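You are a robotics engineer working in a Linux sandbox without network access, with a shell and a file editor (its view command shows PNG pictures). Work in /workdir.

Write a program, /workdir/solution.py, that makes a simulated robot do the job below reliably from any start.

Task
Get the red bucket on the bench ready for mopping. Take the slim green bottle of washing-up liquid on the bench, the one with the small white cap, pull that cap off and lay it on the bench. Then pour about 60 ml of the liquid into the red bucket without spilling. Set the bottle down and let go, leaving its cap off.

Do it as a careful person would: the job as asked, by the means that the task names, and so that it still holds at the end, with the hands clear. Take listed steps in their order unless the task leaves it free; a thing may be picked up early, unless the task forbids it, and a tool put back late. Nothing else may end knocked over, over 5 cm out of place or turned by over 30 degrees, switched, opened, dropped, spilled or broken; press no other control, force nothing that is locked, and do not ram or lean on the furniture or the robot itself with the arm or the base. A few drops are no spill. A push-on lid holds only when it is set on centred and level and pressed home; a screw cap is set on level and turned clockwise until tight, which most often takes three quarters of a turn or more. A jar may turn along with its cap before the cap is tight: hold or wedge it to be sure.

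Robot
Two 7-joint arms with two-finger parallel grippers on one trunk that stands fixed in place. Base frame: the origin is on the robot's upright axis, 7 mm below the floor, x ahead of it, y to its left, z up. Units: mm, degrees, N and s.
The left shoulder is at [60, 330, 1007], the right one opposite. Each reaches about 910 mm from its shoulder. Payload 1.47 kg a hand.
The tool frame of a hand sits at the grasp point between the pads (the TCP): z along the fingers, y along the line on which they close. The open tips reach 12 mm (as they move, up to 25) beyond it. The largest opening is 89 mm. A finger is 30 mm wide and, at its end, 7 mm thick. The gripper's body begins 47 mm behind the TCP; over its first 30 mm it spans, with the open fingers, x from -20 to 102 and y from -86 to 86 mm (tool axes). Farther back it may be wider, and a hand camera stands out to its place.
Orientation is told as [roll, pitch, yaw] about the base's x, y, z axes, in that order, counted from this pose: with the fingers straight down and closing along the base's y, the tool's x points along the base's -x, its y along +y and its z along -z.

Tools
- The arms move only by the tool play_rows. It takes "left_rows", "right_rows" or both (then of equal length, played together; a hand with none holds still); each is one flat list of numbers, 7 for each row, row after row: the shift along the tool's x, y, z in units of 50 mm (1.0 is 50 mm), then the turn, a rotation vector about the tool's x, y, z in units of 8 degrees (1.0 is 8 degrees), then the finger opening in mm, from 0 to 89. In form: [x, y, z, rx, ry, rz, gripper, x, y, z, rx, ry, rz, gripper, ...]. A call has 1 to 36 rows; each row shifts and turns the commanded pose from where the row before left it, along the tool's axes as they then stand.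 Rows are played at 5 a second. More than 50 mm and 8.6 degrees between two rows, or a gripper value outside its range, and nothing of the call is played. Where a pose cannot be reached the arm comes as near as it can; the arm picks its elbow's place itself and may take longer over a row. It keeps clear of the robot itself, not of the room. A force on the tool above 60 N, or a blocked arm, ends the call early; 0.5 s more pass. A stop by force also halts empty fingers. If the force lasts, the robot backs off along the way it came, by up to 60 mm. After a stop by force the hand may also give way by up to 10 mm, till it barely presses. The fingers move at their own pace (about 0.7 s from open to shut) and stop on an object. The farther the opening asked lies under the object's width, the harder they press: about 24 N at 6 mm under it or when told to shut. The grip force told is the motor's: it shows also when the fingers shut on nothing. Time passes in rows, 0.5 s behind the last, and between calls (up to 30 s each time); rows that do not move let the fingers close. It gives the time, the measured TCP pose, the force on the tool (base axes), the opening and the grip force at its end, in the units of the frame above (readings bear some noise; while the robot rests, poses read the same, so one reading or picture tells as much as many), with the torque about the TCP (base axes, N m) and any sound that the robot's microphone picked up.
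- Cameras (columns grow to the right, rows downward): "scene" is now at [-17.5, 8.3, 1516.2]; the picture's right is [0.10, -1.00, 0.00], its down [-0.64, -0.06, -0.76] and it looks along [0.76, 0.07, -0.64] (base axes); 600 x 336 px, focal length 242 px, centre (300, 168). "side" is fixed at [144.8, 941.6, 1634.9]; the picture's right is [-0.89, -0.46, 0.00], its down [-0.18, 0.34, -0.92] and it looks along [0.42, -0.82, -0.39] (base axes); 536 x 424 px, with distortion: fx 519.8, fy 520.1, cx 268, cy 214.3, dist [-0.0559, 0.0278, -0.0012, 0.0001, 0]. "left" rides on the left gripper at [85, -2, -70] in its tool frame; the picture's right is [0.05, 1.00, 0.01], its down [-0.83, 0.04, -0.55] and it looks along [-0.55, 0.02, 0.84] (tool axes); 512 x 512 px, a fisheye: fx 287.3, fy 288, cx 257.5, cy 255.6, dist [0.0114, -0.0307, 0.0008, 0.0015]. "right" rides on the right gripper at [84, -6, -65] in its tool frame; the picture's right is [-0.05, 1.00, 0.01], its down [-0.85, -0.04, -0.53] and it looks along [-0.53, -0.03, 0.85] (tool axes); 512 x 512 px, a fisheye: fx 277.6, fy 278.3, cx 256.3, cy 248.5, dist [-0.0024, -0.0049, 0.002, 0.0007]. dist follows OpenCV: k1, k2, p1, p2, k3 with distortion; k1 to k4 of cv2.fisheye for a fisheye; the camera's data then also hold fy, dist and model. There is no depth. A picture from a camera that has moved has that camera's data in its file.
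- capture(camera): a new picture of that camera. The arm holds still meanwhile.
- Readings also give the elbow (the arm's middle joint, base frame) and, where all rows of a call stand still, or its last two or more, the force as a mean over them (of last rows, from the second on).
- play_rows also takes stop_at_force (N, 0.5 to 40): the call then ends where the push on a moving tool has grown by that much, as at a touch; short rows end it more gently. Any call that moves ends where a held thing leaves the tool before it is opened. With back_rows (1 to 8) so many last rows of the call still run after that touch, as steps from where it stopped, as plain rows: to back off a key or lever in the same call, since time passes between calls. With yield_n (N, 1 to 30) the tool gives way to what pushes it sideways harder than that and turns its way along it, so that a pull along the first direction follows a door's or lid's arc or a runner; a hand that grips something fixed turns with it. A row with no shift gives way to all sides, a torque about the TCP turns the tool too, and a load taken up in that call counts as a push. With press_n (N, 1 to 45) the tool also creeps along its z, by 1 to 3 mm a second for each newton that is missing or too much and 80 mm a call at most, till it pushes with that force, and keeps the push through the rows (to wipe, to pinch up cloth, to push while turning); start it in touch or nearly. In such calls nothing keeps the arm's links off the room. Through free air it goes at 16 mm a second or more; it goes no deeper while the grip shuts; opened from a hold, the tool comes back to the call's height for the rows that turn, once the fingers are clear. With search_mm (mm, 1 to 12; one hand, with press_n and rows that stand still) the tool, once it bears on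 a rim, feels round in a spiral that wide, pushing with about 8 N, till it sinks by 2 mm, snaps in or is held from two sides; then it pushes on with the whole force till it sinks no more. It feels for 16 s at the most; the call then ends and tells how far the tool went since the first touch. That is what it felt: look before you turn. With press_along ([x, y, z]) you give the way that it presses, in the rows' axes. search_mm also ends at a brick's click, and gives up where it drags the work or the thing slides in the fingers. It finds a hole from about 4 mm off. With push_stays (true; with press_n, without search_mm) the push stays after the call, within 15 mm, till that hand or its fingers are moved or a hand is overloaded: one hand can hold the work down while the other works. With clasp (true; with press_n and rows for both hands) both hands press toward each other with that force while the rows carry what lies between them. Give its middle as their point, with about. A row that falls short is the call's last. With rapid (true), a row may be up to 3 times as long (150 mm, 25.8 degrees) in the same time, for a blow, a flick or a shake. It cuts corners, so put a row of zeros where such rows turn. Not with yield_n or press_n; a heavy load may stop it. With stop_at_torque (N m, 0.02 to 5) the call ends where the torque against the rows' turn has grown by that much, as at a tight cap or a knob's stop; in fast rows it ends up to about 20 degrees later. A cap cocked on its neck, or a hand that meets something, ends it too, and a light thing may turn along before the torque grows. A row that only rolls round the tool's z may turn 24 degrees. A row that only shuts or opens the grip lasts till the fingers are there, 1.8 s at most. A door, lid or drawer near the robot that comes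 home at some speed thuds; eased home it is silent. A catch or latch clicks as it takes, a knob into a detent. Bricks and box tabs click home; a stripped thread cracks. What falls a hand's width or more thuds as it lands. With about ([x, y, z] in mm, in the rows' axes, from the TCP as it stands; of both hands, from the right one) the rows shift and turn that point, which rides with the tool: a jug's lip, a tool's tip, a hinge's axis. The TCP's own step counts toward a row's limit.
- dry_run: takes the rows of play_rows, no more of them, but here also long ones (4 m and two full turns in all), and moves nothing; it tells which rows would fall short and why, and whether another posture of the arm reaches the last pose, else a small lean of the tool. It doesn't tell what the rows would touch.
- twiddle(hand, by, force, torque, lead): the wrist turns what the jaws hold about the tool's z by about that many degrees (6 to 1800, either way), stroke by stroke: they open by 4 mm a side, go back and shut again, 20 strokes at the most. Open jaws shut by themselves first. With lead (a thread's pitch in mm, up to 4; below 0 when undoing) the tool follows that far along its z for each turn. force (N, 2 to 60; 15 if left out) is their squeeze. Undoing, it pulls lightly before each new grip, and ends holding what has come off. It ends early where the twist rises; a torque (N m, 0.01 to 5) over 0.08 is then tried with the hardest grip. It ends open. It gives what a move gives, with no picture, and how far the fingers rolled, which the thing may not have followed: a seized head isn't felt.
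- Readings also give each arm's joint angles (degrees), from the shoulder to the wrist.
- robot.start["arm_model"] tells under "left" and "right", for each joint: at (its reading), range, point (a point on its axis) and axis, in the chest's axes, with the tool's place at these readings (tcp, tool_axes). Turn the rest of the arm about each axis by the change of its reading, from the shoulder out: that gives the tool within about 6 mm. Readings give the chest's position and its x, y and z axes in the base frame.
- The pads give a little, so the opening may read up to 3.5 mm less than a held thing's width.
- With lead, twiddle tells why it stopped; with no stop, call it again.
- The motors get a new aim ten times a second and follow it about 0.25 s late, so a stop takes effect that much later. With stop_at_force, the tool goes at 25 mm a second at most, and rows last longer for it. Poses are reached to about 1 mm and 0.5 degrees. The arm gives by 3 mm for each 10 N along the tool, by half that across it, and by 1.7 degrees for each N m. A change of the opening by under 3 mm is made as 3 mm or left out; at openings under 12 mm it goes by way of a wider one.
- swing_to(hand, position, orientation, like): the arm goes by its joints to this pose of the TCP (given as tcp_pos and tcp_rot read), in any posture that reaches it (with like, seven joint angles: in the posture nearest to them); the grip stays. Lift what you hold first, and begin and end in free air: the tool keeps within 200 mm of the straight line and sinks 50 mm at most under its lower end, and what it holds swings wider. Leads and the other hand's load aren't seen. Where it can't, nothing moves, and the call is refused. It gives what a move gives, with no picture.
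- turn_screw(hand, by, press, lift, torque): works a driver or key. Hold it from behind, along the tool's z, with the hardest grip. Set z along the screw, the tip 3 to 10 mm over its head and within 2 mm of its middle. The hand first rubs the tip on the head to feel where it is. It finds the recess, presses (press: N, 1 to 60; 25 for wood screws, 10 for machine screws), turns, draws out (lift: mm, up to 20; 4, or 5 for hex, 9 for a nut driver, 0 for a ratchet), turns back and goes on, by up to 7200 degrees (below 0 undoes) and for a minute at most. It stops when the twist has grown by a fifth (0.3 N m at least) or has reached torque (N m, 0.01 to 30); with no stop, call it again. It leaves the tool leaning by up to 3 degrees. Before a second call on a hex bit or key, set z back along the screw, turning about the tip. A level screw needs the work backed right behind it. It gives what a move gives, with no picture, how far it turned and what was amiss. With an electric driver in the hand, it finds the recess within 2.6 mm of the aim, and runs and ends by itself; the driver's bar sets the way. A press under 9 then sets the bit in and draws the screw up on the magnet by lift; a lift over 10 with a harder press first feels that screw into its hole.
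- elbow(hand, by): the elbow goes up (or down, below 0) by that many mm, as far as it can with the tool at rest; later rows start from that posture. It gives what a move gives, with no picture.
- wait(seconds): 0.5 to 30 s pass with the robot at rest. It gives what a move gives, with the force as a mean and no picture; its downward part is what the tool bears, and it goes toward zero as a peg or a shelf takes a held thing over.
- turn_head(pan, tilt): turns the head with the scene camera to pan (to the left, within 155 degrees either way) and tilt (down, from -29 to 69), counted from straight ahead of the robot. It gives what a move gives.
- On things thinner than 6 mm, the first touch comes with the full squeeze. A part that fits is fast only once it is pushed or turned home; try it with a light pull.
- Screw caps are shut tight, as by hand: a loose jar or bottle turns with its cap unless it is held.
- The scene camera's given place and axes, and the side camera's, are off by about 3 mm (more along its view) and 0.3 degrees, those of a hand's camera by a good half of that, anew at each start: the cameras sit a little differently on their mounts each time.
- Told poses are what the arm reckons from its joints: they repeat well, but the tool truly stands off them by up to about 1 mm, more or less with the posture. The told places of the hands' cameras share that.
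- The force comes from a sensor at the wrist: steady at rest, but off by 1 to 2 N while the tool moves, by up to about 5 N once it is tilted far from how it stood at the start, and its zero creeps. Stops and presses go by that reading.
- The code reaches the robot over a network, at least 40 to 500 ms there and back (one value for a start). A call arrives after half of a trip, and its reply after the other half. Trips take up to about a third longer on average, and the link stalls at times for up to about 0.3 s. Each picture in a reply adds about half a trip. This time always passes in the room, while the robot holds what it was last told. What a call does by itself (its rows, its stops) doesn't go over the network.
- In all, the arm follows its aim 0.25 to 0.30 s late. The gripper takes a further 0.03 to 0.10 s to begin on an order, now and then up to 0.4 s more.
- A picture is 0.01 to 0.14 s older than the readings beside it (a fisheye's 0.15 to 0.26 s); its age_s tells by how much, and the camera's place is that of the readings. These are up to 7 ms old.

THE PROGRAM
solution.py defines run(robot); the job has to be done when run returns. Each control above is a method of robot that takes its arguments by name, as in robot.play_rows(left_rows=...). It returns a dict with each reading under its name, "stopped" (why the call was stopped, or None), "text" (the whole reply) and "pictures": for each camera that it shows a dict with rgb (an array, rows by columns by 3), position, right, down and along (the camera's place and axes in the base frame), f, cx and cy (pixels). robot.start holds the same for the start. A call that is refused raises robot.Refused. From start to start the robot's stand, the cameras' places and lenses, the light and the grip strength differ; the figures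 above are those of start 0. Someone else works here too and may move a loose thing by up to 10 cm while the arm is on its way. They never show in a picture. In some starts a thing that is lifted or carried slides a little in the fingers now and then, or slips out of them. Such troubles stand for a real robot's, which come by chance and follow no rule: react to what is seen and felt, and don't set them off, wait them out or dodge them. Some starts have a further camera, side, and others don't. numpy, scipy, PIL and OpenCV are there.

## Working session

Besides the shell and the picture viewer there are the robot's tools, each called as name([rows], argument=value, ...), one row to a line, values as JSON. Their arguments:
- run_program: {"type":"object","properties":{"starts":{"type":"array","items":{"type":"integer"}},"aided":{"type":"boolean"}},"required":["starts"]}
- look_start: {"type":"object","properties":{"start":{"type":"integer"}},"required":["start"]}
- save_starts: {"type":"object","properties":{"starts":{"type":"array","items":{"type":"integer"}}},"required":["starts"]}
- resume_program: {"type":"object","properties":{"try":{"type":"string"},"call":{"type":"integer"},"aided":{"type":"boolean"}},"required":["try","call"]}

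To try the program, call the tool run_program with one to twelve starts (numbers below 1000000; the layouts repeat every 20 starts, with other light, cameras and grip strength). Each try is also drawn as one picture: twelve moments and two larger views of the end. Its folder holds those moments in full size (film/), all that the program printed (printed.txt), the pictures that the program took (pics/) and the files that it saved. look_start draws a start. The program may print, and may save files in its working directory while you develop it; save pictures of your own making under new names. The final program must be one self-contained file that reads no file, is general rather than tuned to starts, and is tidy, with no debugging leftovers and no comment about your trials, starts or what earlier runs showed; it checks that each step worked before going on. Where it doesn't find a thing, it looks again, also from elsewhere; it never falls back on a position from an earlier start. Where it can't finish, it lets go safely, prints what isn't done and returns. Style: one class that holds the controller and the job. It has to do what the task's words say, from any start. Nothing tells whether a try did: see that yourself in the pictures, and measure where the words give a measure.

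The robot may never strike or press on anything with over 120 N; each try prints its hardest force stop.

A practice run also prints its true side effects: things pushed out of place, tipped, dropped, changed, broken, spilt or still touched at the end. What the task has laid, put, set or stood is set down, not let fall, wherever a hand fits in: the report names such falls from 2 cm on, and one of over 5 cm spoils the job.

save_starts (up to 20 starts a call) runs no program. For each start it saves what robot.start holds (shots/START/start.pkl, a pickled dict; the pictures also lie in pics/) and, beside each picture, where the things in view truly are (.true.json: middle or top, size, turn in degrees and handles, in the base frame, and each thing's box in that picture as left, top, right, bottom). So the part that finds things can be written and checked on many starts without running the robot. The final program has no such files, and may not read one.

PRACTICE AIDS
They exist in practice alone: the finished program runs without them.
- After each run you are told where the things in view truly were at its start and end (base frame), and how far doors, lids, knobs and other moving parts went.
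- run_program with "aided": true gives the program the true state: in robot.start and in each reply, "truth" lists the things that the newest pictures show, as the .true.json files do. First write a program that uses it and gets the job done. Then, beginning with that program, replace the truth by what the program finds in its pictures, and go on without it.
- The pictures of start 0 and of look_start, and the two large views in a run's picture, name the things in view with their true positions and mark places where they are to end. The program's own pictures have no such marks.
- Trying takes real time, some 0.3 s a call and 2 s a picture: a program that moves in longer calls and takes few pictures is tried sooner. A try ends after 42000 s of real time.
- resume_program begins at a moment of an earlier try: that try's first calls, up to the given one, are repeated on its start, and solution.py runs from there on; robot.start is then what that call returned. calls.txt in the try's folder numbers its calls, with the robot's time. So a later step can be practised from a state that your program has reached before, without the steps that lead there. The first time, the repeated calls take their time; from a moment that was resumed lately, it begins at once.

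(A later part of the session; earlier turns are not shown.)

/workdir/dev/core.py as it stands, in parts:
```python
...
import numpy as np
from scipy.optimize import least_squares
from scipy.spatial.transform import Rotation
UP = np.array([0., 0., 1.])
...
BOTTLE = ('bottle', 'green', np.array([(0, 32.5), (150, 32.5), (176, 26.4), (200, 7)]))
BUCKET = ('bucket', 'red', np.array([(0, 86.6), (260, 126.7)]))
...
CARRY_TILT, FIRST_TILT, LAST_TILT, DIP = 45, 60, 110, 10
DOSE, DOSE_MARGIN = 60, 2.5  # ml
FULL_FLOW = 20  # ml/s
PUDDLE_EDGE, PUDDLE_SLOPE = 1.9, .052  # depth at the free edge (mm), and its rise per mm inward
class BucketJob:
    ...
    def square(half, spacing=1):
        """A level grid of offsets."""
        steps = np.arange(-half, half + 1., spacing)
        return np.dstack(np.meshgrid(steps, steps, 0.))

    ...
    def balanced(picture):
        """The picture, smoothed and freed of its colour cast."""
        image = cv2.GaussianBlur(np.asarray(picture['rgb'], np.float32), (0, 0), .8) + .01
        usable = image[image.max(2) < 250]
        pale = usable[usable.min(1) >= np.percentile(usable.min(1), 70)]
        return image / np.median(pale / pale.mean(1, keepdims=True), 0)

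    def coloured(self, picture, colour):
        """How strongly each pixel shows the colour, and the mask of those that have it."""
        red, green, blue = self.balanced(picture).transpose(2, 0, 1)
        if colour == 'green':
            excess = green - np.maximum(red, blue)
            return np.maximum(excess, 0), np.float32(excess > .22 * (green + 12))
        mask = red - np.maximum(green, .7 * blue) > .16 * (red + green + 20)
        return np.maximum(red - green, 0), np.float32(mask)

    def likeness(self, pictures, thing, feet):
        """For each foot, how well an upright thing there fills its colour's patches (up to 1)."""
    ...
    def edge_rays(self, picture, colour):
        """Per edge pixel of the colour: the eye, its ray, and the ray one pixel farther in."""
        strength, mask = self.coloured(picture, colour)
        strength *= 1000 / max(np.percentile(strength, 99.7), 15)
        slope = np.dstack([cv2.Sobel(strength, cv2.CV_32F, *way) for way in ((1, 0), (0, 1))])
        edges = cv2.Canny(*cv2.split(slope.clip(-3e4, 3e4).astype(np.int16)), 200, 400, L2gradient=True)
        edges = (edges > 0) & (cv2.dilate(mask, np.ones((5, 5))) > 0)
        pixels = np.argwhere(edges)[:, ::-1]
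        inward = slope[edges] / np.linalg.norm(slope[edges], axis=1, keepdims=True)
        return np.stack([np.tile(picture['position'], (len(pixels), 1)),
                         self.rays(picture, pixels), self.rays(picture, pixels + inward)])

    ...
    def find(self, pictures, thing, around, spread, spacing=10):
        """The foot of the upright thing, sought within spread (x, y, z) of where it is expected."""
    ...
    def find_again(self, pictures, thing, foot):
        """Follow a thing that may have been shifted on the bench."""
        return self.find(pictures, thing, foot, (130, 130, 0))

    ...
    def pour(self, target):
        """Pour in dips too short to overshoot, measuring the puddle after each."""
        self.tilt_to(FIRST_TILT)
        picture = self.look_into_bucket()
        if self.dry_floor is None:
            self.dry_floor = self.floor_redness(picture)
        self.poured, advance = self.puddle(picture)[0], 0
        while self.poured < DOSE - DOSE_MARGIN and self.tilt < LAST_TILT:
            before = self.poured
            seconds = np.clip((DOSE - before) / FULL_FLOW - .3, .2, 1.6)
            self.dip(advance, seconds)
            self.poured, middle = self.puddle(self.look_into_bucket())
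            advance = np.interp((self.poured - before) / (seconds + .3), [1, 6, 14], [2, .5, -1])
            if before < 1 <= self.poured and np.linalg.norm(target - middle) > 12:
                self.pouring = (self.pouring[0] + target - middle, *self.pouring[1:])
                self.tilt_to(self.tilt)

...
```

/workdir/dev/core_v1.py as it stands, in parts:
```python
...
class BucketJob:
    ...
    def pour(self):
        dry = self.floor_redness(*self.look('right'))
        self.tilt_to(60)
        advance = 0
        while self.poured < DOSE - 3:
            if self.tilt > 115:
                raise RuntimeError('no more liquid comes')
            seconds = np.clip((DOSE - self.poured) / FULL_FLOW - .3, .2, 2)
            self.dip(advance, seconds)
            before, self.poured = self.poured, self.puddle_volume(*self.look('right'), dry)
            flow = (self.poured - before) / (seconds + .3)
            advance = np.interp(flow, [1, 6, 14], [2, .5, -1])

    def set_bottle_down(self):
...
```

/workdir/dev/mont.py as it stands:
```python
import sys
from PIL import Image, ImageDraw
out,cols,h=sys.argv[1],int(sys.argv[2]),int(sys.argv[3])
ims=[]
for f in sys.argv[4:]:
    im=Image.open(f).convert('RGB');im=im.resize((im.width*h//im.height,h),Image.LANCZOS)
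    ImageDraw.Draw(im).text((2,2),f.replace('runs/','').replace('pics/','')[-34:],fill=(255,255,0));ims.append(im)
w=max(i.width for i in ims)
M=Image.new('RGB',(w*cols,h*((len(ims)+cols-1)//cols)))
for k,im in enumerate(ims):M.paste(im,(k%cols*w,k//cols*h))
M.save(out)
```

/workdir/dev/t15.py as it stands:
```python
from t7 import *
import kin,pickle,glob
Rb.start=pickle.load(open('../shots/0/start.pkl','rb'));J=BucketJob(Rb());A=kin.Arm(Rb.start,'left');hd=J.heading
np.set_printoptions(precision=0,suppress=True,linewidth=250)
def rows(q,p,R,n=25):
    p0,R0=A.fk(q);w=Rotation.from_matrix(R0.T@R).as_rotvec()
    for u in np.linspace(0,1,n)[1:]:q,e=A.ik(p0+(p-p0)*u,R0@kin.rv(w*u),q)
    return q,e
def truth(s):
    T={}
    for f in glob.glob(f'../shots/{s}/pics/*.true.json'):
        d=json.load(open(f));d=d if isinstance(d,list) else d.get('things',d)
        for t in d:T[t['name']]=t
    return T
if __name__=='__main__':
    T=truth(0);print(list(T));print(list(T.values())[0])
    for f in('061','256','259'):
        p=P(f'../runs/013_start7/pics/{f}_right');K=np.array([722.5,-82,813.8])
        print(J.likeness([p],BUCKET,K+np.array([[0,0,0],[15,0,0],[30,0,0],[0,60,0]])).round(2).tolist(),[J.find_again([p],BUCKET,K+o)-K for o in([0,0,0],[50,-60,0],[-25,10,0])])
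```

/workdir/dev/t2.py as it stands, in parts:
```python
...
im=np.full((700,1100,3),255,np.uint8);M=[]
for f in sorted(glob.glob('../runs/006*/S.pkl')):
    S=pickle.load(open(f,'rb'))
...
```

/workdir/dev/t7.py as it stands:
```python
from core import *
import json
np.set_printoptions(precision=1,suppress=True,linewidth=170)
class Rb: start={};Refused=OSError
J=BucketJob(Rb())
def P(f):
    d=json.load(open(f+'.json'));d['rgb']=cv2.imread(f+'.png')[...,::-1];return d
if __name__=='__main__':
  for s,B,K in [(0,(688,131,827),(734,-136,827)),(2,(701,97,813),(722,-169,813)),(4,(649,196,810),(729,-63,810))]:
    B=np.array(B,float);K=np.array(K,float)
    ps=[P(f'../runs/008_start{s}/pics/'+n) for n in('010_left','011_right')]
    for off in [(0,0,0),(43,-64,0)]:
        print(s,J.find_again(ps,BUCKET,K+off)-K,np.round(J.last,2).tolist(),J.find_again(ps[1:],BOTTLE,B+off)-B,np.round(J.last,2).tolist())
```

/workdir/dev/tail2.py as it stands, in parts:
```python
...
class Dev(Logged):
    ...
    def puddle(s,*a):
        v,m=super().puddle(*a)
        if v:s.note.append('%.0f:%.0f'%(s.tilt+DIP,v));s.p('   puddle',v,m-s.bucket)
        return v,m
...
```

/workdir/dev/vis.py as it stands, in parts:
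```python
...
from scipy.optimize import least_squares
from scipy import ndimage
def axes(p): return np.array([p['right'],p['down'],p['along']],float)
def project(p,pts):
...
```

```bash
cd /workdir; ls runs/014_start16/pics | grep png | tr '\n' ' '; echo; ls runs/014_start11/pics | grep png | tr '\n' ' ' | cut -c1-400; R=runs/014_start16/pics; L=$(ls $R/*_left.png | tail -1); python3 dev/mont.py /tmp/m.png 3 512 $R/005_left.png $L $R/011_right.png $R/012_left.png $R/014_right.png $(ls runs/014_start11/pics/05*_left.png | head -1)
```

```text
000_left.png 000_right.png 000_scene.png 000_side.png 005_left.png 006_right.png 007_scene.png 011_right.png 012_left.png 015_right.png 016_left.png 018_right.png 019_left.png 022_right.png 025_left.png 050_left.png 060_left.png 061_right.png 064_left.png 065_right.png 067_left.png 074_right.png 078_right.png 081_right.png 084_right.png 086_right.png 089_right.png 092_right.png 094_right.png 097_right.png 099_right.png 102_right.png 104_right.png 107_right.png 109_right.png 113_right.png 115_right.png 118_right.png 120_right.png 122_right.png 125_right.png 127_right.png 143_left.png 144_right.png 145_scene.png 
000_left.png 000_right.png 000_scene.png 000_side.png 005_left.png 006_right.png 007_scene.png 011_right.png 012_left.png 014_right.png 015_left.png 018_right.png 021_left.png 045_left.png 056_left.png 057_right.png 062_left.png 063_right.png 064_scene.png 068_left.png 069_right.png 072_left.png 073_right.png 075_left.png 082_right.png 085_right.png 088_right.png 090_right.png 093_right.png 095_riTraceback (most recent call last):
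  File "/workdir/dev/mont.py", line 6, in <module>
    im=Image.open(f).convert('RGB');im=im.resize((im.width*h//im.height,h),Image.LANCZOS)
       ~~~~~~~~~~^^^
    fp = builtins.open(filename, "rb")
FileNotFoundError: [Errno 2] No such file or directory: 'runs/014_start16/pics/014_right.png'
```

View /tmp/m.png

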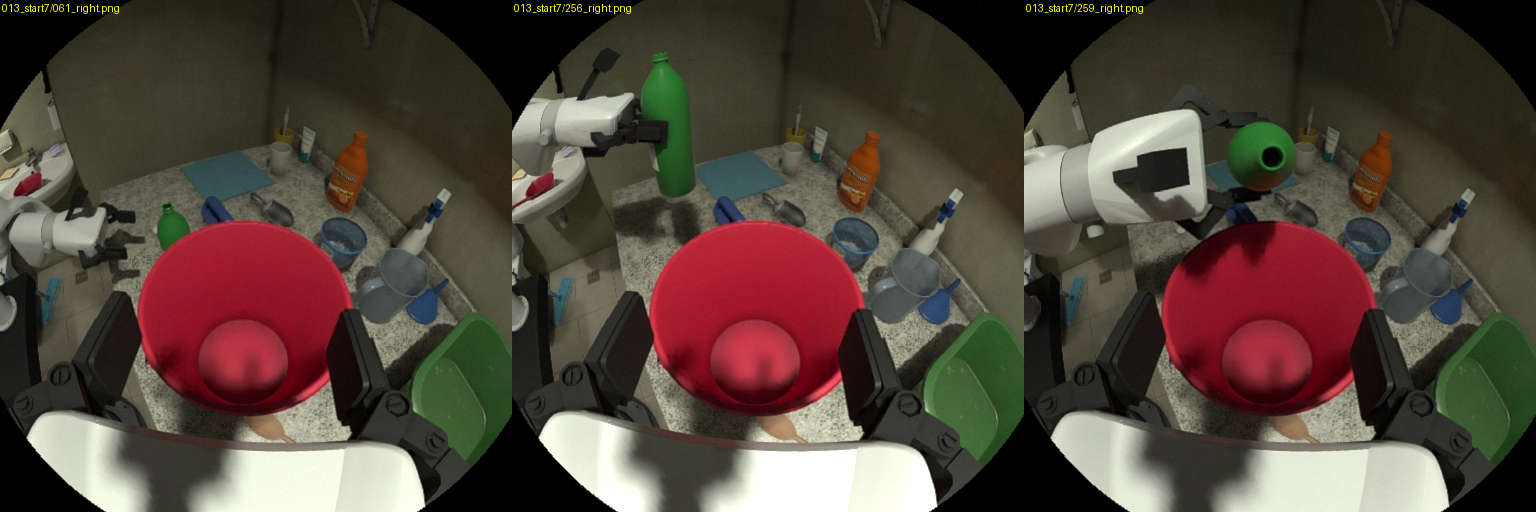

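```bash
cd /workdir; R=runs/014_start16/pics; python3 dev/mont.py /tmp/m.png 3 512 $R/005_left.png $R/143_left.png $R/011_right.png $R/012_left.png $R/015_right.png runs/014_start11/pics/056_left.png
```

```text
(no output)
```

View /tmp/m.png

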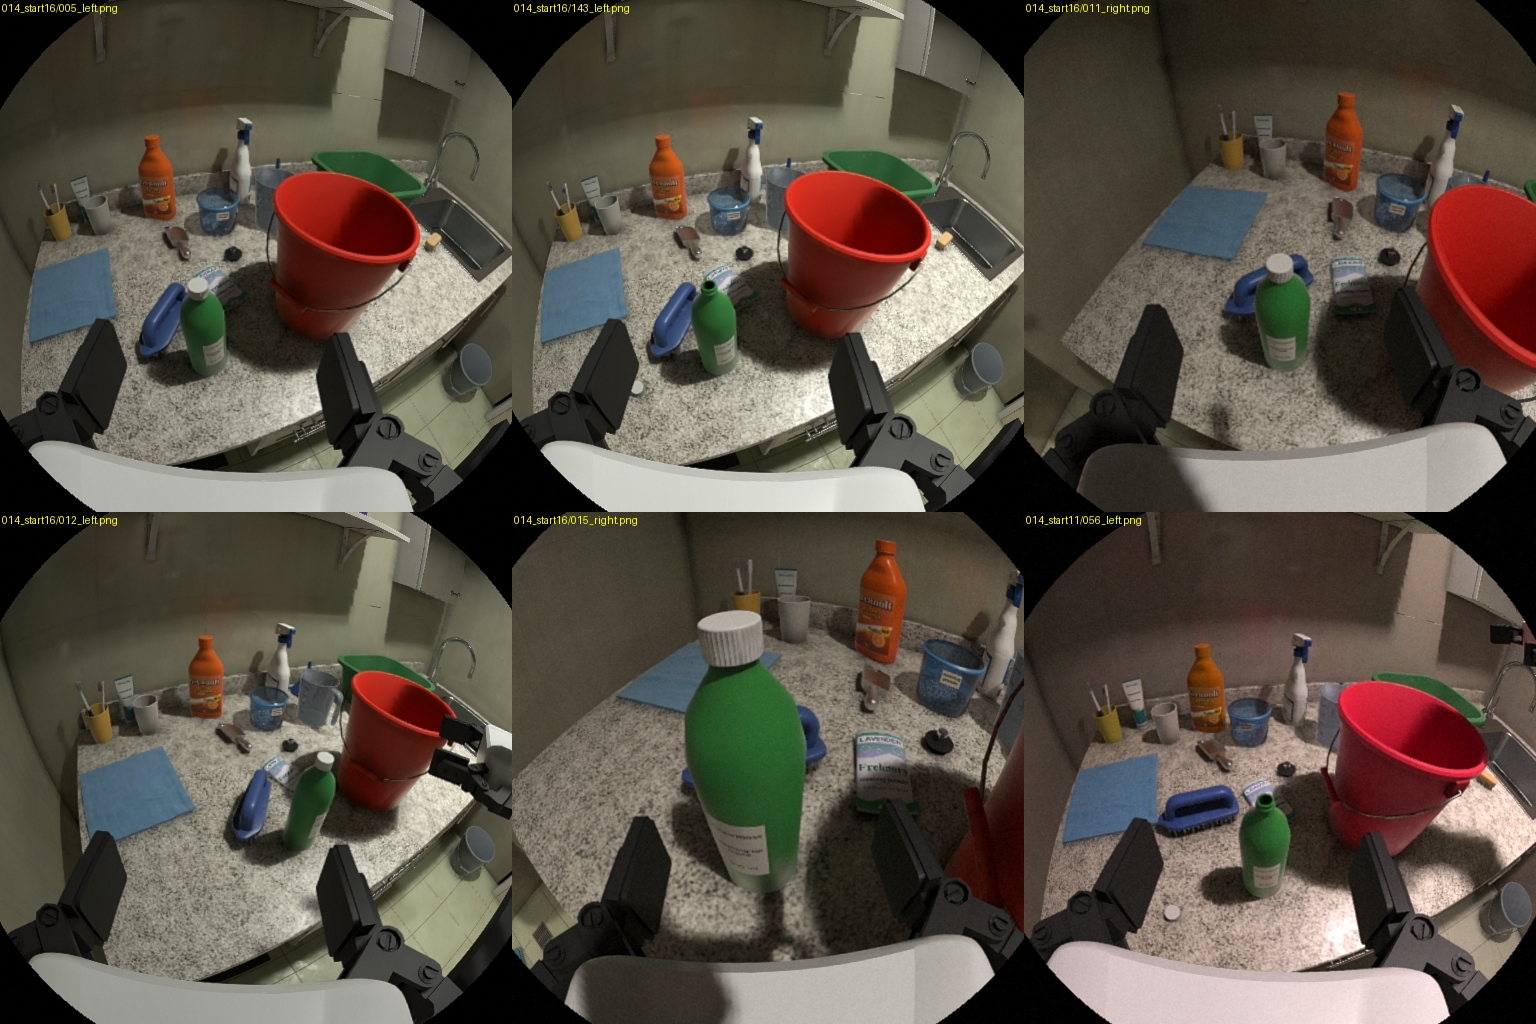

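```bash
cd /workdir/dev; sed -n 279,304p core.py; cat > t18.py <<'E'
from t7 import *
import sys
ims=[]
for f,B in [('014_start16/pics/011_right',(658,210,822)),('014_start11/pics/056_left',(679,20,821))]:
    p=P('../runs/'+f);B=np.array(B,float)
    st,m=J.coloured(p,'green')
    o=J.square(130,10).reshape(-1,3);sc=J.likeness([p],BOTTLE,B+o);print(sc.max(),o[sc.argmax()],J.likeness([p],BOTTLE,B[None]),np.percentile(st,99.7))
    s=st*1000/max(np.percentile(st,99.7),15)
    slope=np.dstack([cv2.Sobel(s,cv2.CV_32F,*w) for w in((1,0),(0,1))])
    e=cv2.Canny(*cv2.split(slope.clip(-3e4,3e4).astype(np.int16)),200,400,L2gradient=True)
    a=p['rgb'].copy();a[e>0]=(255,0,255)
    c=np.s_[240:400,190:330]
    ims.append(np.hstack([a[c],np.uint8(J.balanced(p).clip(0,255))[c],np.uint8(np.dstack([m*255]*3))[c],np.uint8(np.dstack([(s/5).clip(0,255)]*3))[c]]))
cv2.imwrite('/tmp/m.png',cv2.resize(np.vstack(ims),None,fx=2.6,fy=2.6,interpolation=0)[...,::-1])
E
python3 t18.py
```

```text
        name, colour, outline = thing
        grid = np.meshgrid(*[np.arange(-half, half + 1, spacing) for half in spread])
        offsets = np.stack(grid, -1).reshape(-1, 3)
        scores = self.likeness(pictures, thing, around + offsets) - .12 * offsets.any(1)
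        foot = around + offsets[scores.argmax()]
        free = np.eye(3)[np.nonzero(spread)]
        eyes, rays, inner = np.concatenate([self.edge_rays(p, colour) for p in pictures], 1)
        for tolerance in (25, 12, 6, 3):
            gap, height = self.graze(outline, eyes - foot, rays)
            pixel = np.linalg.norm(eyes - foot - 130 * UP, axis=1) / 270
            use = ((abs(gap) < tolerance + pixel) & (height > outline[0, 1] / 3)
                   & (gap - self.graze(outline, eyes - foot, inner)[0] > .4 * pixel)
                   & (np.interp(height, *outline.T) > CAP_WIDTH / 2))
            if pixel[use].sum() < 80 * len(pictures):
                break
            noise = np.hypot(1, pixel[use] / 2)
            fit = least_squares(lambda shift: self.graze(outline, eyes[use] - foot - shift @ free, rays[use])[0] / noise,
                                np.ones(len(free)), loss='soft_l1', f_scale=tolerance / 6, max_nfev=15)
            foot = foot + fit.x @ free
        else:
            self.last = (pixel[use].sum() / len(pictures), self.likeness(pictures, thing, foot[None])[0])
            if self.likeness(pictures, thing, foot[None])[0] > .3:
                return foot
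        raise RuntimeError(f'no upright {name} in view')

    def find_again(self, pictures, thing, foot):
0.6666667 [20. 10.  0.] [0.5] 41.83234
0.74617517 [20.  0.  0.] [0.6] 42.21616
```

View /tmp/m.png

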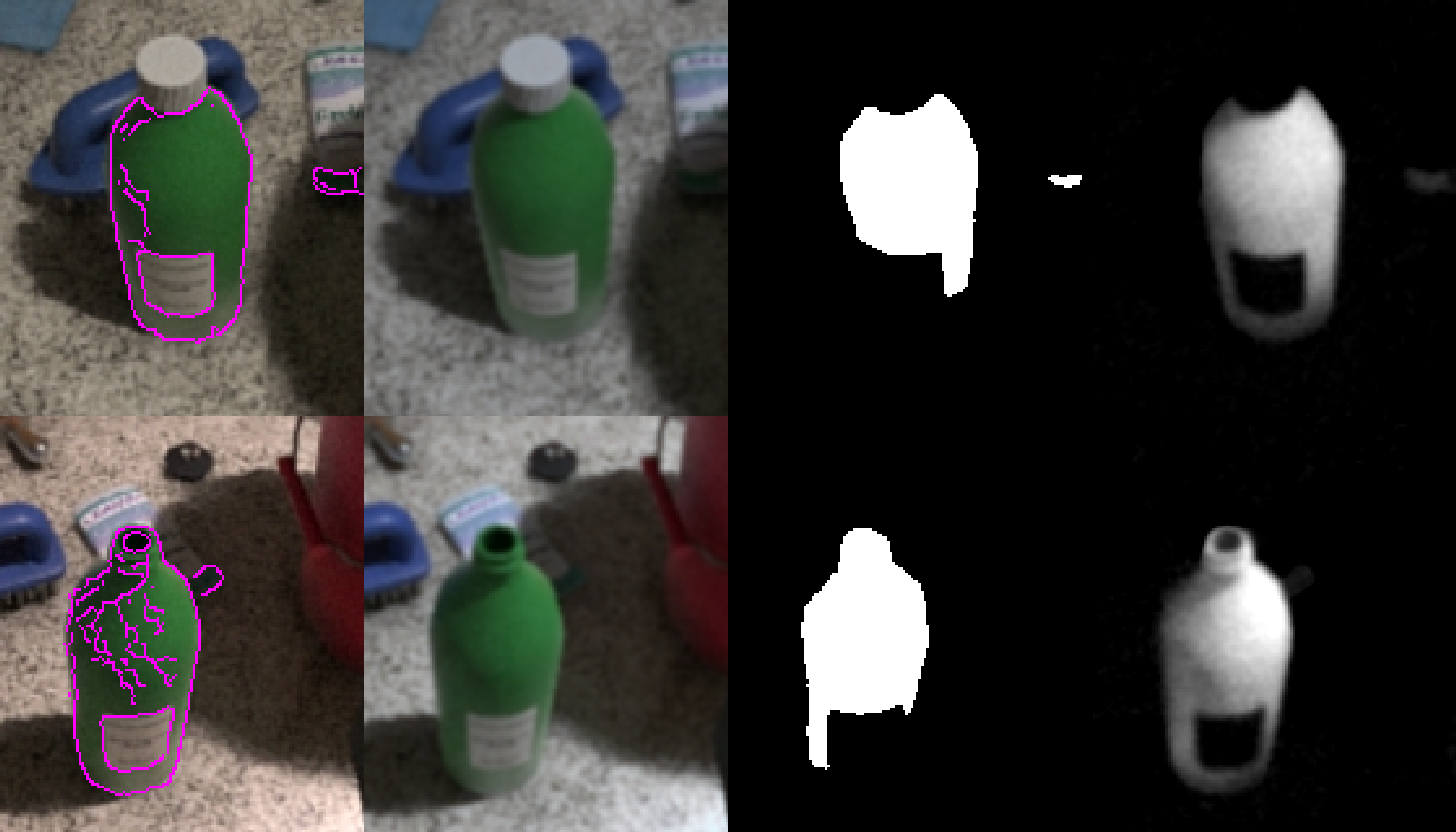

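```bash
cd /workdir/dev; cat > t19.py <<'E'
from t15 import *
import sys,re,os
from multiprocessing import Pool
np.set_printoptions(precision=1,suppress=True,linewidth=200)
def foot(t):return np.array([*t['centre'][:2],t['foot_top_z'][0]])
jobs=[]
for d in sorted(glob.glob('../runs/0*')):
    n=int(d.split('/')[-1][:3]);s=int(d.split('start')[1])
    if n not in(6,9,10,13,14) or s>19:continue
    B=foot(truth(s)['washing-up liquid']);seen=[]
    for f in sorted(glob.glob(d+'/pics/*t.json')):
        k=int(os.path.basename(f)[:3])
        if k==0 or k>(45 if n==6 else 76):continue
        c=json.load(open(f));v=B+110*UP-c['position'];r=np.linalg.norm(v)
        if 150<r<400 and v@c['along']/r>.8 and np.linalg.norm(v[:2])>100 and not any(np.linalg.norm(v-u)<5 for u in seen):seen.append(v);jobs.append((f[:-5],B,r))
def one(a):
    f,B,r=a;p=P(f);o=[]
    for off in([1,1,0],[44,-63,0]):
        try:e=J.find_again([p],BOTTLE,B+off)-B
        except RuntimeError:e=np.array([99,99,0])
        o+=[*e[:2]]
    return f,r,np.array(o),getattr(J,'last',(0,0))
with Pool(2) as p:R=p.map(one,jobs)
E=np.array([r[2] for r in R]);D=np.array([r[1] for r in R]);Lk=np.array([r[3] for r in R])
for f,r,o,l in R:
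    if abs(o).max()>5:print(f[8:],int(r),o,np.round(l,2).tolist())
for m in(D<300,D>=300):print(m.sum(),'median',np.median(E[m],0),'p90',np.percentile(abs(E[m]),90,0),'like',np.percentile(Lk[m,1],[0,10,50]).round(2).tolist(),np.percentile(Lk[m,0],[0,10,50]))
E
time python3 t19.py; cp core.py core_v2.py; python3 - <<'E'
s=open('core.py').read()
s=s.replace("""            return np.maximum(excess, 0), np.float32(excess > .22 * (green + 12))
""","""            mask = ndimage.binary_propagation(excess > .22 * green + 3, mask=excess > .04 * green + 3)
            return np.maximum(excess, 0), np.float32(ndimage.binary_fill_holes(mask))
""")
s=s.replace("from scipy.optimize","from scipy import ndimage\nfrom scipy.optimize")
s=s.replace("(cv2.dilate(mask, np.ones((5, 5))) > 0)","(cv2.morphologyEx(mask, cv2.MORPH_GRADIENT, np.ones((7, 7))) > 0)")
open('core.py','w').write(s)
E
python3 t19.py
```

```text
006_start15/pics/011_right 204 [ 6.5 -1.1  6.5 -1.1] [231.95, 0.75]
009_start0/pics/013_right 374 [-1.7 -1.3 49.8  4.6] [121.0, 0.5]
009_start2/pics/013_right 384 [-4.7  0.7 63.2 10.4] [135.58, 0.45]
009_start3/pics/013_right 382 [-2.9 -3.  27.2  1.2] [97.95, 0.65]
009_start3/pics/036_right 380 [52.5 -3.9 52.5 -3.9] [117.46, 0.5]
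009_start3/pics/038_right 208 [ -0.3 -10.   -0.3 -10. ] [191.14, 0.65]
009_start3/pics/073_left 375 [ 9.7 -9.5  9.7 -9.5] [209.95, 0.62]
009_start3/pics/076_left 195 [11.6 -9.3 11.5 -9.3] [220.5, 0.56]
010_start0/pics/013_right 374 [-1.4 -1.3 51.4  4.8] [112.81, 0.49]
010_start12/pics/013_right 384 [-4.1 -1.5 52.8  5.2] [105.43, 0.42]
010_start13/pics/013_right 384 [-1.2 -0.9 48.   4.6] [132.33, 0.53]
010_start13/pics/052_left 386 [99 99 99 99] [80.18, 0.17]
013_start17/pics/011_right 369 [-5.3 -0.8 52.7  7.7] [110.05, 0.54]
013_start17/pics/014_right 211 [5.1 0.9 5.1 0.9] [235.25, 0.56]
013_start19/pics/011_right 370 [-4.9  1.7 -5.9  1.5] [204.49, 0.54]
013_start19/pics/056_left 361 [-5.9 -0.2 -5.8 -0.2] [154.5, 0.7]
013_start19/pics/059_left 201 [-5.  -0.8 -5.  -0.8] [206.46, 0.67]
013_start3/pics/011_right 371 [-4.3 -3.8 37.7  9.4] [118.59, 0.55]
014_start11/pics/011_right 374 [-5.9 -1.9 42.   9.6] [121.83, 0.57]
014_start11/pics/018_right 153 [5.2 3.2 5.2 3.2] [227.8, 0.67]
014_start11/pics/056_left 370 [99.  99.  -3.3  0.5] [193.63, 0.6]
014_start3/pics/011_right 370 [-5.  -3.8 -4.3 -3.5] [171.81, 0.61]
59 median [0.3 0.3 0.4 0.3] p90 [4.6 3.5 4.6 3.5] like [0.46, 0.52, 0.6] [153.8 188.1 217.8]
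33 median [-2.9 -0.9 -0.7  1. ] p90 [ 8.9  3.9 52.6  9.5] like [0.17, 0.49, 0.58] [ 80.2 110.3 156.7]
009_start3/pics/036_right 380 [  1.7 -10.6   1.6 -10.6] [245.49, 0.85]
009_start3/pics/038_right 208 [ 2.8 -9.8  3.  -9.8] [265.72, 0.85]
009_start3/pics/073_left 375 [ 9.8 -9.3  9.8 -9.3] [258.86, 1.0]
009_start3/pics/076_left 195 [11.  -8.9 11.  -8.9] [298.71, 0.88]
009_start4/pics/013_right 377 [-5.4  0.5 -5.3  0.5] [282.9, 1.0]
013_start19/pics/056_left 361 [-6.4 -0.4 -6.4 -0.4] [258.25, 0.84]
59 median [-0.2  0.3 -0.2  0.3] p90 [3.4 3.3 3.4 3.3] like [0.71, 0.73, 0.88] [243.7 262.5 285.8]
33 median [-2.2 -0.7 -2.2 -0.7] p90 [4.6 3.5 4.6 3.5] like [0.79, 0.81, 0.96] [215.1 224.5 251.1]
real	0m26.677s
user	0m46.426s
sys	0m2.239s
```

```bash
cd /workdir/dev; cat > t20.py <<'E'
from t15 import *
import sys,re,os
from multiprocessing import Pool
np.set_printoptions(precision=1,suppress=True,linewidth=200)
def foot(t):return np.array([*t['centre'][:2],t['foot_top_z'][0]])
def one(d):
    s=int(d.split('start')[1]);T=truth(s);B=foot(T['washing-up liquid']);K=foot(T['bucket'])
    fs=[[f for f in sorted(glob.glob(d+f'/pics/*_{c}.png')) if '000_' not in f][0][:-4] for c in('left','right','scene')]
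    ps=[P(f) for f in fs]
    k=J.find(ps,BUCKET,[700.,0,820],(300,540,120),20);a=J.last
    b=J.find(ps,BOTTLE,[680.,0,k[2]],(260,540,0))
    return f'{d[8:]} {k-K} {b-B} {a[1]:.2f} {J.last[1]:.2f} {[int(J.coloured(p,"green")[1].sum()) for p in ps]}'
with Pool(2) as p:print('\n'.join(p.map(one,sorted(glob.glob('../runs/006*')+glob.glob('../runs/01[034]*')))))
ims=[]
for f in['013_start7/pics/256_right','013_start3/pics/258_right','013_start17/pics/256_right','013_start19/pics/256_right','014_start16/pics/074_right','014_start11/pics/082_right']:
    p=P('../runs/'+f);m=J.coloured(p,'green')[1];a=p['rgb'].copy();a[m>0]=a[m>0]//2+np.uint8([120,0,120]);ims.append(a)
cv2.imwrite('/tmp/m.png',np.vstack([np.hstack(ims[:3]),np.hstack(ims[3:])])[...,::-1])
E
time python3 t20.py
```

```text
006_start1 [-3.   2.   0.1] [-3.4  0.6  0.1] 0.89 0.93 [5480, 13990, 3317]
006_start10 [-0.2  3.   1.2] [-2.9  1.3  1.2] 0.96 0.87 [4497, 13473, 2491]
006_start11 [-1.   3.7  1.6] [-2.1 -1.   1.6] 0.93 0.93 [3698, 11737, 3642]
006_start14 [1.9 2.6 2. ] [-0.5 -0.2  2. ] 0.94 0.92 [5014, 12704, 2491]
006_start15 [ 1.3 -1.   0.8] [-1.3 -0.7  0.8] 0.93 0.97 [4931, 12972, 4109]
006_start16 [0.8 1.1 1.3] [-1.4 -0.3  1.3] 0.95 0.87 [6257, 16357, 2569]
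006_start18 [ 2.1 -0.7 -1.1] [ 0.  -3.4 -1.1] 0.91 0.92 [4422, 13150, 3813]
006_start5 [-1.8  1.4 -0.7] [-3.3 -2.8 -0.7] 0.95 0.98 [5802, 13404, 4178]
006_start6 [ 2.7  2.2 -1.2] [-1.2  1.2 -1.2] 0.96 0.92 [4994, 14840, 3257]
006_start7 [-2.5  1.8 -0.3] [-2.6  0.9 -0.3] 0.97 0.91 [5955, 13526, 3335]
006_start8 [ 5.2 -1.2  1.5] [ 4.4 -2.1  1.5] 0.99 0.91 [5074, 12269, 2519]
006_start9 [-1.4  2.1  3.1] [-3.5 -0.2  3.1] 0.97 0.95 [6279, 14158, 2534]
010_start0 [ 4.9  0.  -1.9] [ 2.1 -2.3 -1.9] 0.97 0.91 [4883, 14197, 3308]
010_start12 [ 2.8 -0.1 -1.7] [ 0.8 -2.5 -1.7] 0.95 0.91 [5144, 14103, 4269]
010_start13 [-0.5  0.1  2.9] [-2.4 -2.8  2.9] 0.92 0.90 [4038, 12884, 2631]
010_start3 [ 3.2  0.7 -1.4] [ 1.7 -0.2 -1.4] 0.97 0.95 [5532, 14063, 3082]
013_start17 [3.4 0.9 3.2] [ 2.3 -2.1  3.2] 0.94 0.91 [4251, 15008, 3157]
013_start19 [-0.2  2.  -2.3] [-3.6 -1.8 -2.3] 0.95 0.91 [5584, 14061, 2811]
013_start3 [ 3.1  0.7 -1.3] [ 1.9 -0.  -1.3] 0.97 0.94 [5600, 14072, 3089]
013_start7 [-1.8  2.7 -0.2] [-3.   1.  -0.2] 0.97 0.95 [5968, 13894, 3974]
014_start11 [-1.4  2.5  1.9] [-2.  -1.7  1.9] 0.92 0.95 [3392, 13025, 3386]
014_start16 [1.2 1.2 1.1] [-1.2 -0.1  1.1] 0.95 0.96 [6091, 16432, 2989]
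014_start3 [ 3.5  0.7 -1.7] [ 1.9 -0.  -1.7] 0.97 0.94 [5623, 14053, 3087]
014_start7 [-1.8  2.4 -0.2] [-3.2  0.9 -0.2] 0.97 0.95 [5991, 13857, 3964]
real	0m27.269s
user	0m48.093s
sys	0m2.712s
```

View /tmp/m.png

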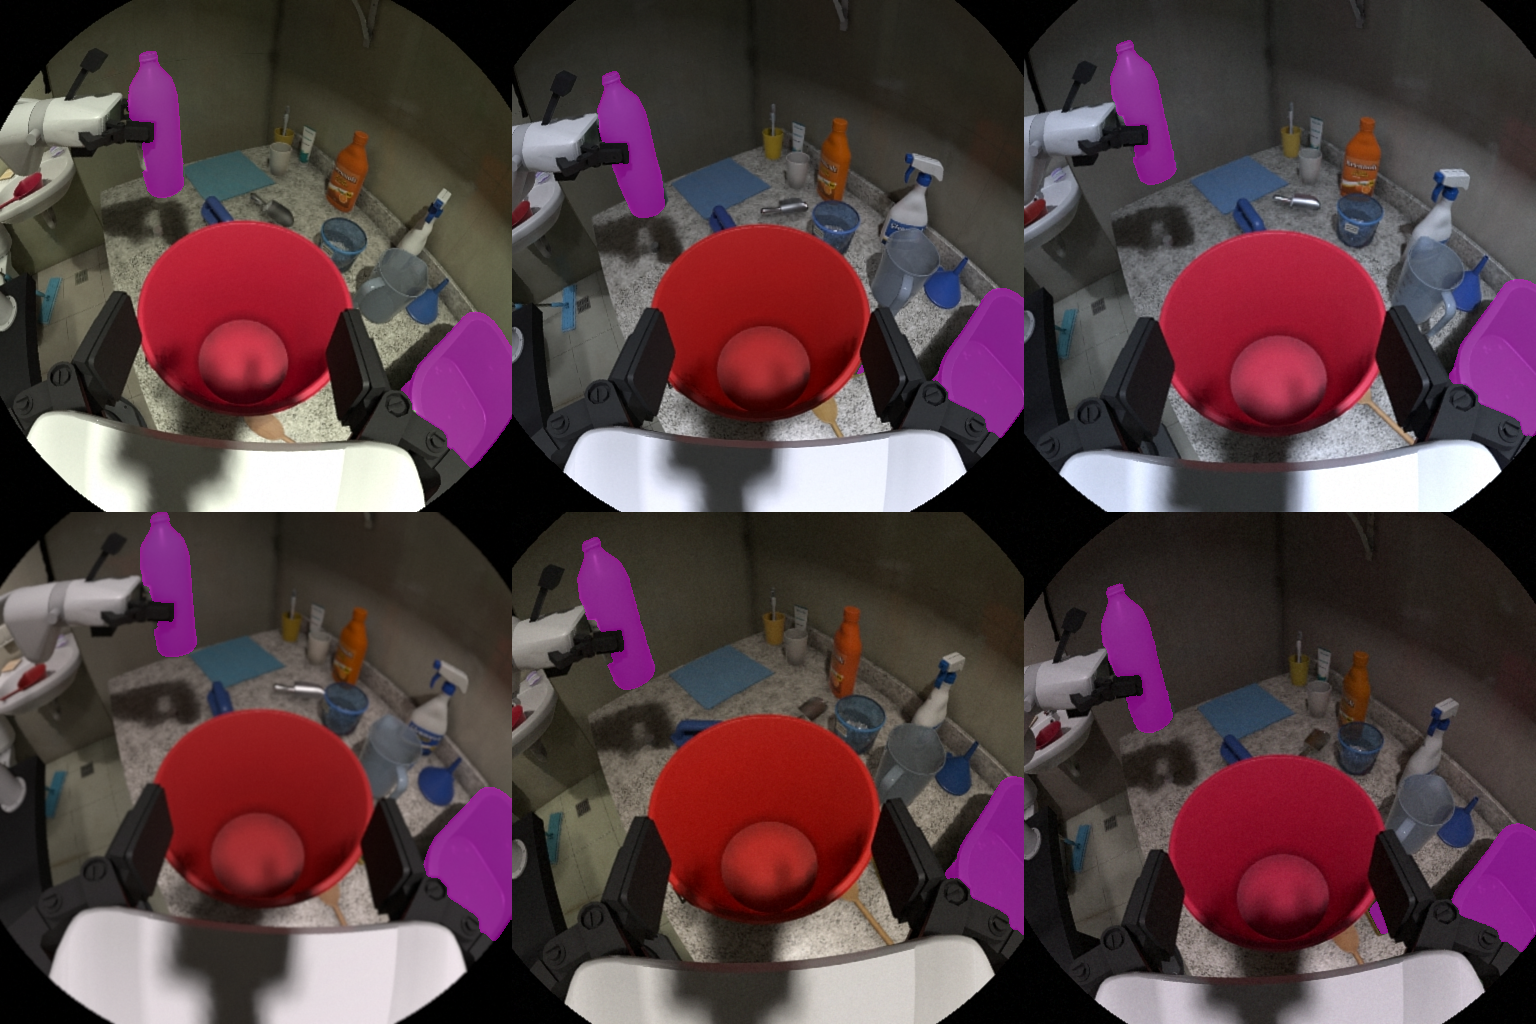

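```bash
cd /workdir/dev; python3 - <<'E'
s=open('core.py').read()
s=s.replace("DOSE, DOSE_MARGIN = 60, 2.5  # ml\nFULL_FLOW = 20","DOSE, DOSE_MARGIN = 60, 3  # ml\nFULL_FLOW = 14")
s=s.replace("FULL_FLOW - .3, .2, 1.6)","FULL_FLOW - .3, .4, 1.6)")
s=s.replace("""            advance = np.interp((self.poured - before) / (seconds + .3), [1, 6, 14], [2, .5, -1])
""","""            flow = (self.poured - before) / (seconds + .3)
            advance = np.interp(flow, [0, 12], [1, -1]) if self.poured else 2
""")
open('core.py','w').write(s)
t=open('tail2.py').read()
t=t.replace("'%.0f:%.0f'%(s.tilt+DIP,v)","'%.1f:%.1f'%(s.tilt+DIP,v)")
open('tail2.py','w').write(t)
E
cat core.py log.py tail2.py > ../solution.py
```

```text
(no output)
```

run_program(starts=[26,28,29,34,35,38])

```text
start 26: the program ran to its end; ended at 918 s after 440 calls; force stops 0; side effects: none; picture: runs/015_start26/film.png
truly, at the start (base frame, mm): washing-up liquid middle [697.0, 214.0, 921.0], turned 16.0 degrees; bucket middle [749.0, -62.0, 943.0], turned 5.0 degrees
truly, at the end (base frame, mm): washing-up liquid middle [704.0, 209.0, 921.0], turned 1.0 degrees; bucket middle [749.0, -62.0, 943.0], turned 5.0 degrees; red bucket bail middle [741.0, 38.0, 956.0], turned to -0.0 degrees (shut 0.0, open 264.0)
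truly, parts that move: red bucket bail turns from 0 (shut) to 264 (open) degrees: -0 at the start, -0 to -0 on the way, -0 at the end; top bench drawer slides from 0 (shut) to 475 (open) mm: 0 at the start, 0 to 0 on the way, 0 at the end; second bench drawer slides from 0 (shut) to 475 (open) mm: 0 at the start, 0 to 0 on the way, 0 at the end; spray bottle trigger turns from 0 (shut) to 20 (open) degrees: -0 at the start, -0 to -0 on the way, -0 at the end
Poured about 58 ml.
cap 3.03 92.0:2.0 92.9:9.3 93.3:16.4 93.4:25.2 93.9:32.0 94.1:39.2 94.4:46.4 94.7:50.5 94.9:53.1 95.3:58.2 weighed 59.5 g of 286

start 28: the program ran to its end; ended at 881 s after 439 calls; force stops 0; side effects: none; picture: runs/015_start28/film.png
truly, at the start (base frame, mm): washing-up liquid middle [672.0, 127.0, 924.0], turned 1.0 degrees; bucket middle [755.0, -117.0, 946.0], turned -11.0 degrees
truly, at the end (base frame, mm): washing-up liquid middle [680.0, 125.0, 924.0], turned 5.0 degrees; bucket middle [755.0, -117.0, 946.0], turned -11.0 degrees; washing-up liquid cap middle [644.0, 288.0, 824.0], turned 0.0 degrees; red bucket bail middle [774.0, -18.0, 959.0], turned to -0.0 degrees (shut 0.0, open 264.0)
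truly, parts that move: red bucket bail turns from 0 (shut) to 264 (open) degrees: -0 at the start, -0 to -0 on the way, -0 at the end; top bench drawer slides from 0 (shut) to 475 (open) mm: 0 at the start, 0 to 0 on the way, 0 at the end; second bench drawer slides from 0 (shut) to 475 (open) mm: 0 at the start, 0 to 0 on the way, 0 at the end; spray bottle trigger turns from 0 (shut) to 20 (open) degrees: -0 at the start, -0 to -0 on the way, -0 at the end
Poured about 64 ml.
cap 3.30 88.4:4.3 88.9:11.6 89.2:19.4 89.7:19.3 90.7:42.2 89.8:42.1 90.6:47.2 91.1:55.6 90.5:55.4 91.5:55.3 92.3:63.7 weighed 63.4 g of 366

start 29: the program ran to its end; ended at 831 s after 440 calls; force stops 0; side effects: none; picture: runs/015_start29/film.png
truly, at the start (base frame, mm): washing-up liquid middle [683.0, 156.0, 919.0], turned -12.0 degrees; bucket middle [745.0, -79.0, 941.0], turned 13.0 degrees
truly, at the end (base frame, mm): washing-up liquid middle [691.0, 154.0, 919.0], turned -20.0 degrees; bucket middle [745.0, -79.0, 941.0], turned 13.0 degrees; red bucket bail middle [722.0, 20.0, 954.0], turned to -0.0 degrees (shut 0.0, open 264.0); washing-up liquid cap middle [656.0, 318.0, 819.0], turned -10.0 degrees
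truly, parts that move: red bucket bail turns from 0 (shut) to 264 (open) degrees: -0 at the start, -0 to -0 on the way, -0 at the end; top bench drawer slides from 0 (shut) to 475 (open) mm: 0 at the start, 0 to 0 on the way, 0 at the end; second bench drawer slides from 0 (shut) to 475 (open) mm: 0 at the start, 0 to 0 on the way, 0 at the end; spray bottle trigger turns from 0 (shut) to 20 (open) degrees: -0 at the start, -0 to -0 on the way, -0 at the end
Poured about 60 ml.
cap 3.10 90.2:3.4 90.8:9.4 91.2:16.6 91.7:24.2 92.0:31.9 92.5:39.6 92.6:46.7 92.7:50.0 93.2:53.0 93.6:56.9 93.6:60.1 weighed 59.0 g of 317

start 34: the program ran to its end; ended at 961 s after 438 calls; force stops 0; side effects: none; picture: runs/015_start34/film.png
truly, at the start (base frame, mm): washing-up liquid middle [663.0, 124.0, 930.0], turned 17.0 degrees; bucket middle [710.0, -155.0, 952.0], turned 16.0 degrees; washing-up liquid cap middle [663.0, 124.0, 1033.0], turned 17.0 degrees
truly, at the end (base frame, mm): washing-up liquid middle [665.0, 120.0, 930.0], turned 9.0 degrees; bucket middle [710.0, -155.0, 952.0], turned 16.0 degrees; red bucket bail middle [682.0, -58.0, 965.0], turned to -0.0 degrees (shut 0.0, open 264.0); washing-up liquid cap middle [639.0, 284.0, 830.0], turned 16.0 degrees
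truly, parts that move: red bucket bail turns from 0 (shut) to 264 (open) degrees: -0 at the start, -0 to -0 on the way, -0 at the end; top bench drawer slides from 0 (shut) to 475 (open) mm: 0 at the start, 0 to 0 on the way, 0 at the end; second bench drawer slides from 0 (shut) to 475 (open) mm: 0 at the start, 0 to 0 on the way, 0 at the end; spray bottle trigger turns from 0 (shut) to 20 (open) degrees: -0 at the start, -0 to -0 on the way, -0 at the end
Poured about 58 ml.
cap 3.10 89.9:1.2 91.1:4.0 91.9:13.7 91.6:21.0 92.2:32.5 91.9:39.2 92.5:44.8 92.9:49.1 93.0:53.4 93.4:57.9 weighed 56.5 g of 322

start 35: the program ran to its end; ended at 938 s after 436 calls; force stops 0; side effects: none; picture: runs/015_start35/film.png
truly, at the start (base frame, mm): washing-up liquid middle [728.0, 50.0, 937.0], turned -13.0 degrees; bucket middle [721.0, -193.0, 959.0], turned -7.0 degrees
truly, at the end (base frame, mm): washing-up liquid middle [730.0, 47.0, 937.0], turned -17.0 degrees; bucket middle [721.0, -193.0, 959.0], turned -7.0 degrees; red bucket bail middle [733.0, -93.0, 972.0], turned to -0.0 degrees (shut 0.0, open 264.0); washing-up liquid cap middle [701.0, 211.0, 837.0], turned -12.0 degrees
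truly, parts that move: red bucket bail turns from 0 (shut) to 264 (open) degrees: -0 at the start, -0 to -0 on the way, -0 at the end; top bench drawer slides from 0 (shut) to 475 (open) mm: 0 at the start, 0 to 0 on the way, 0 at the end; second bench drawer slides from 0 (shut) to 475 (open) mm: 0 at the start, 0 to 0 on the way, 0 at the end
Poured about 57 ml.
cap 3.34 85.8:0.1 86.8:1.3 87.6:3.7 88.6:5.5 89.5:19.8 89.2:27.5 89.5:38.2 89.5:38.1 90.7:51.5 90.2:51.4 91.3:57.1 weighed 63.3 g of 379

start 38: the program ran to its end; ended at 829 s after 435 calls; force stops 0; side effects: none; picture: runs/015_start38/film.png
truly, at the start (base frame, mm): washing-up liquid middle [726.0, 30.0, 929.0], turned 5.0 degrees; bucket middle [718.0, -218.0, 951.0], turned -3.0 degrees
truly, at the end (base frame, mm): washing-up liquid middle [730.0, 27.0, 929.0], turned 9.0 degrees; bucket middle [718.0, -218.0, 951.0], turned -3.0 degrees; red bucket bail middle [723.0, -117.0, 964.0], turned to -0.0 degrees (shut 0.0, open 264.0); washing-up liquid cap middle [698.0, 194.0, 829.0], turned 10.0 degrees
truly, parts that move: red bucket bail turns from 0 (shut) to 264 (open) degrees: -0 at the start, -0 to -0 on the way, -0 at the end; top bench drawer slides from 0 (shut) to 475 (open) mm: 0 at the start, 0 to 0 on the way, 0 at the end; second bench drawer slides from 0 (shut) to 475 (open) mm: 0 at the start, 0 to 0 on the way, 0 at the end; spray bottle trigger turns from 0 (shut) to 20 (open) degrees: -0 at the start, -0 to -0 on the way, -0 at the end
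Poured about 58 ml.
cap 2.98 88.1:4.0 89.0:11.9 89.0:21.6 89.4:29.5 89.5:42.4 89.3:48.5 89.6:51.4 90.1:54.7 90.5:54.7 91.3:58.2 weighed 59.7 g of 377
```

```bash
cd /workdir/dev; cat > t21.py <<'E'
import pickle,numpy as np,sys,re
np.set_printoptions(precision=1,suppress=True,linewidth=200)
for r in sys.argv[1:]:
    D=pickle.load(open(f'../runs/{r}/D.pkl','rb'))
    C=[c for c in D['calls'] if c[1].endswith('dip')]
    if r==sys.argv[1]:print(C[-1][4])
    F=np.array([c[4]['left_mean force'][2] for c in C]);T=np.array([c[4]['left_wrist_torque'] for c in C])
    v=np.array([float(x) for x in re.findall(r'puddle (\S+)',open(f'../runs/{r}/log.txt').read())]);n=len(v)
    print(r,'\n picture',np.r_[0,0,0,v],'\n force  ',(F[-n-3:]-F[-n-3:-n].mean())/.00981)
E
python3 t21.py 015_start28 015_start35 015_start26 015_start38; R=../runs/015_start28/pics; python3 - <<'E'
import glob,cv2,numpy as np
fs=sorted(glob.glob('../runs/015_start28/pics/*_right.png'))[-13:-1]
ims=[cv2.resize(cv2.imread(f)[150:430,150:340],None,fx=1.35,fy=1.35) for f in fs]
cv2.imwrite('/tmp/m.png',np.vstack([np.hstack(ims[:6]),np.hstack(ims[6:])]))
E
```

```text
{'stopped': None, 'time': 538.0, 'left_tcp_pos': [784.8, -2.0, 1197.3], 'left_tcp_rot': [-88.3, 7.5, 78.6], 'left_force': [-0.3, 0.2, -3.1], 'left_wrist_torque': [-0.05, 0.02, 0.03], 'left_width': 64.4, 'left_finger_force': 26.7, 'left_joint angles': [61.7, 45.8, -54.5, 82.7, 11.3, -19.2, -57.3], 'left_elbow': [207.0, 146.1, 1189.3], 'left_mean force': [-0.36, 0.09, -3.07]}
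015_start28 
 picture [ 0.   0.   0.   4.3 11.6 19.4 19.3 42.2 42.1 47.2 55.6 55.4 55.3 63.7] 
 force   [ 4.4  5.4 -9.9  6.5 21.7 33.  25.8 45.2 49.3 44.2 64.6 66.6 68.6 78.8]
015_start35 
 picture [ 0.   0.   0.   0.1  1.3  3.7  5.5 19.8 27.5 38.2 38.1 51.5 51.4 57.1] 
 force   [ 3.1  1.  -4.1  7.1 -1.  14.3 13.3 27.5 29.6 44.9 48.9 52.  53.  67.3]
015_start26 
 picture [ 0.   0.   0.   2.   9.3 16.4 25.2 32.  39.2 46.4 50.5 53.1 58.2] 
 force   [-6.8 -4.8 11.6  5.4 10.5 12.6 28.9 36.  44.2 59.5 61.5 39.1 62.5]
015_start38 
 picture [ 0.   0.   0.   4.  11.9 21.6 29.5 42.4 48.5 51.4 54.7 54.7 58.2] 
 force   [10.2 -1.  -9.2 13.3 13.3 19.4 28.5 38.7 32.6 36.7 44.9 32.6 53. ]
```

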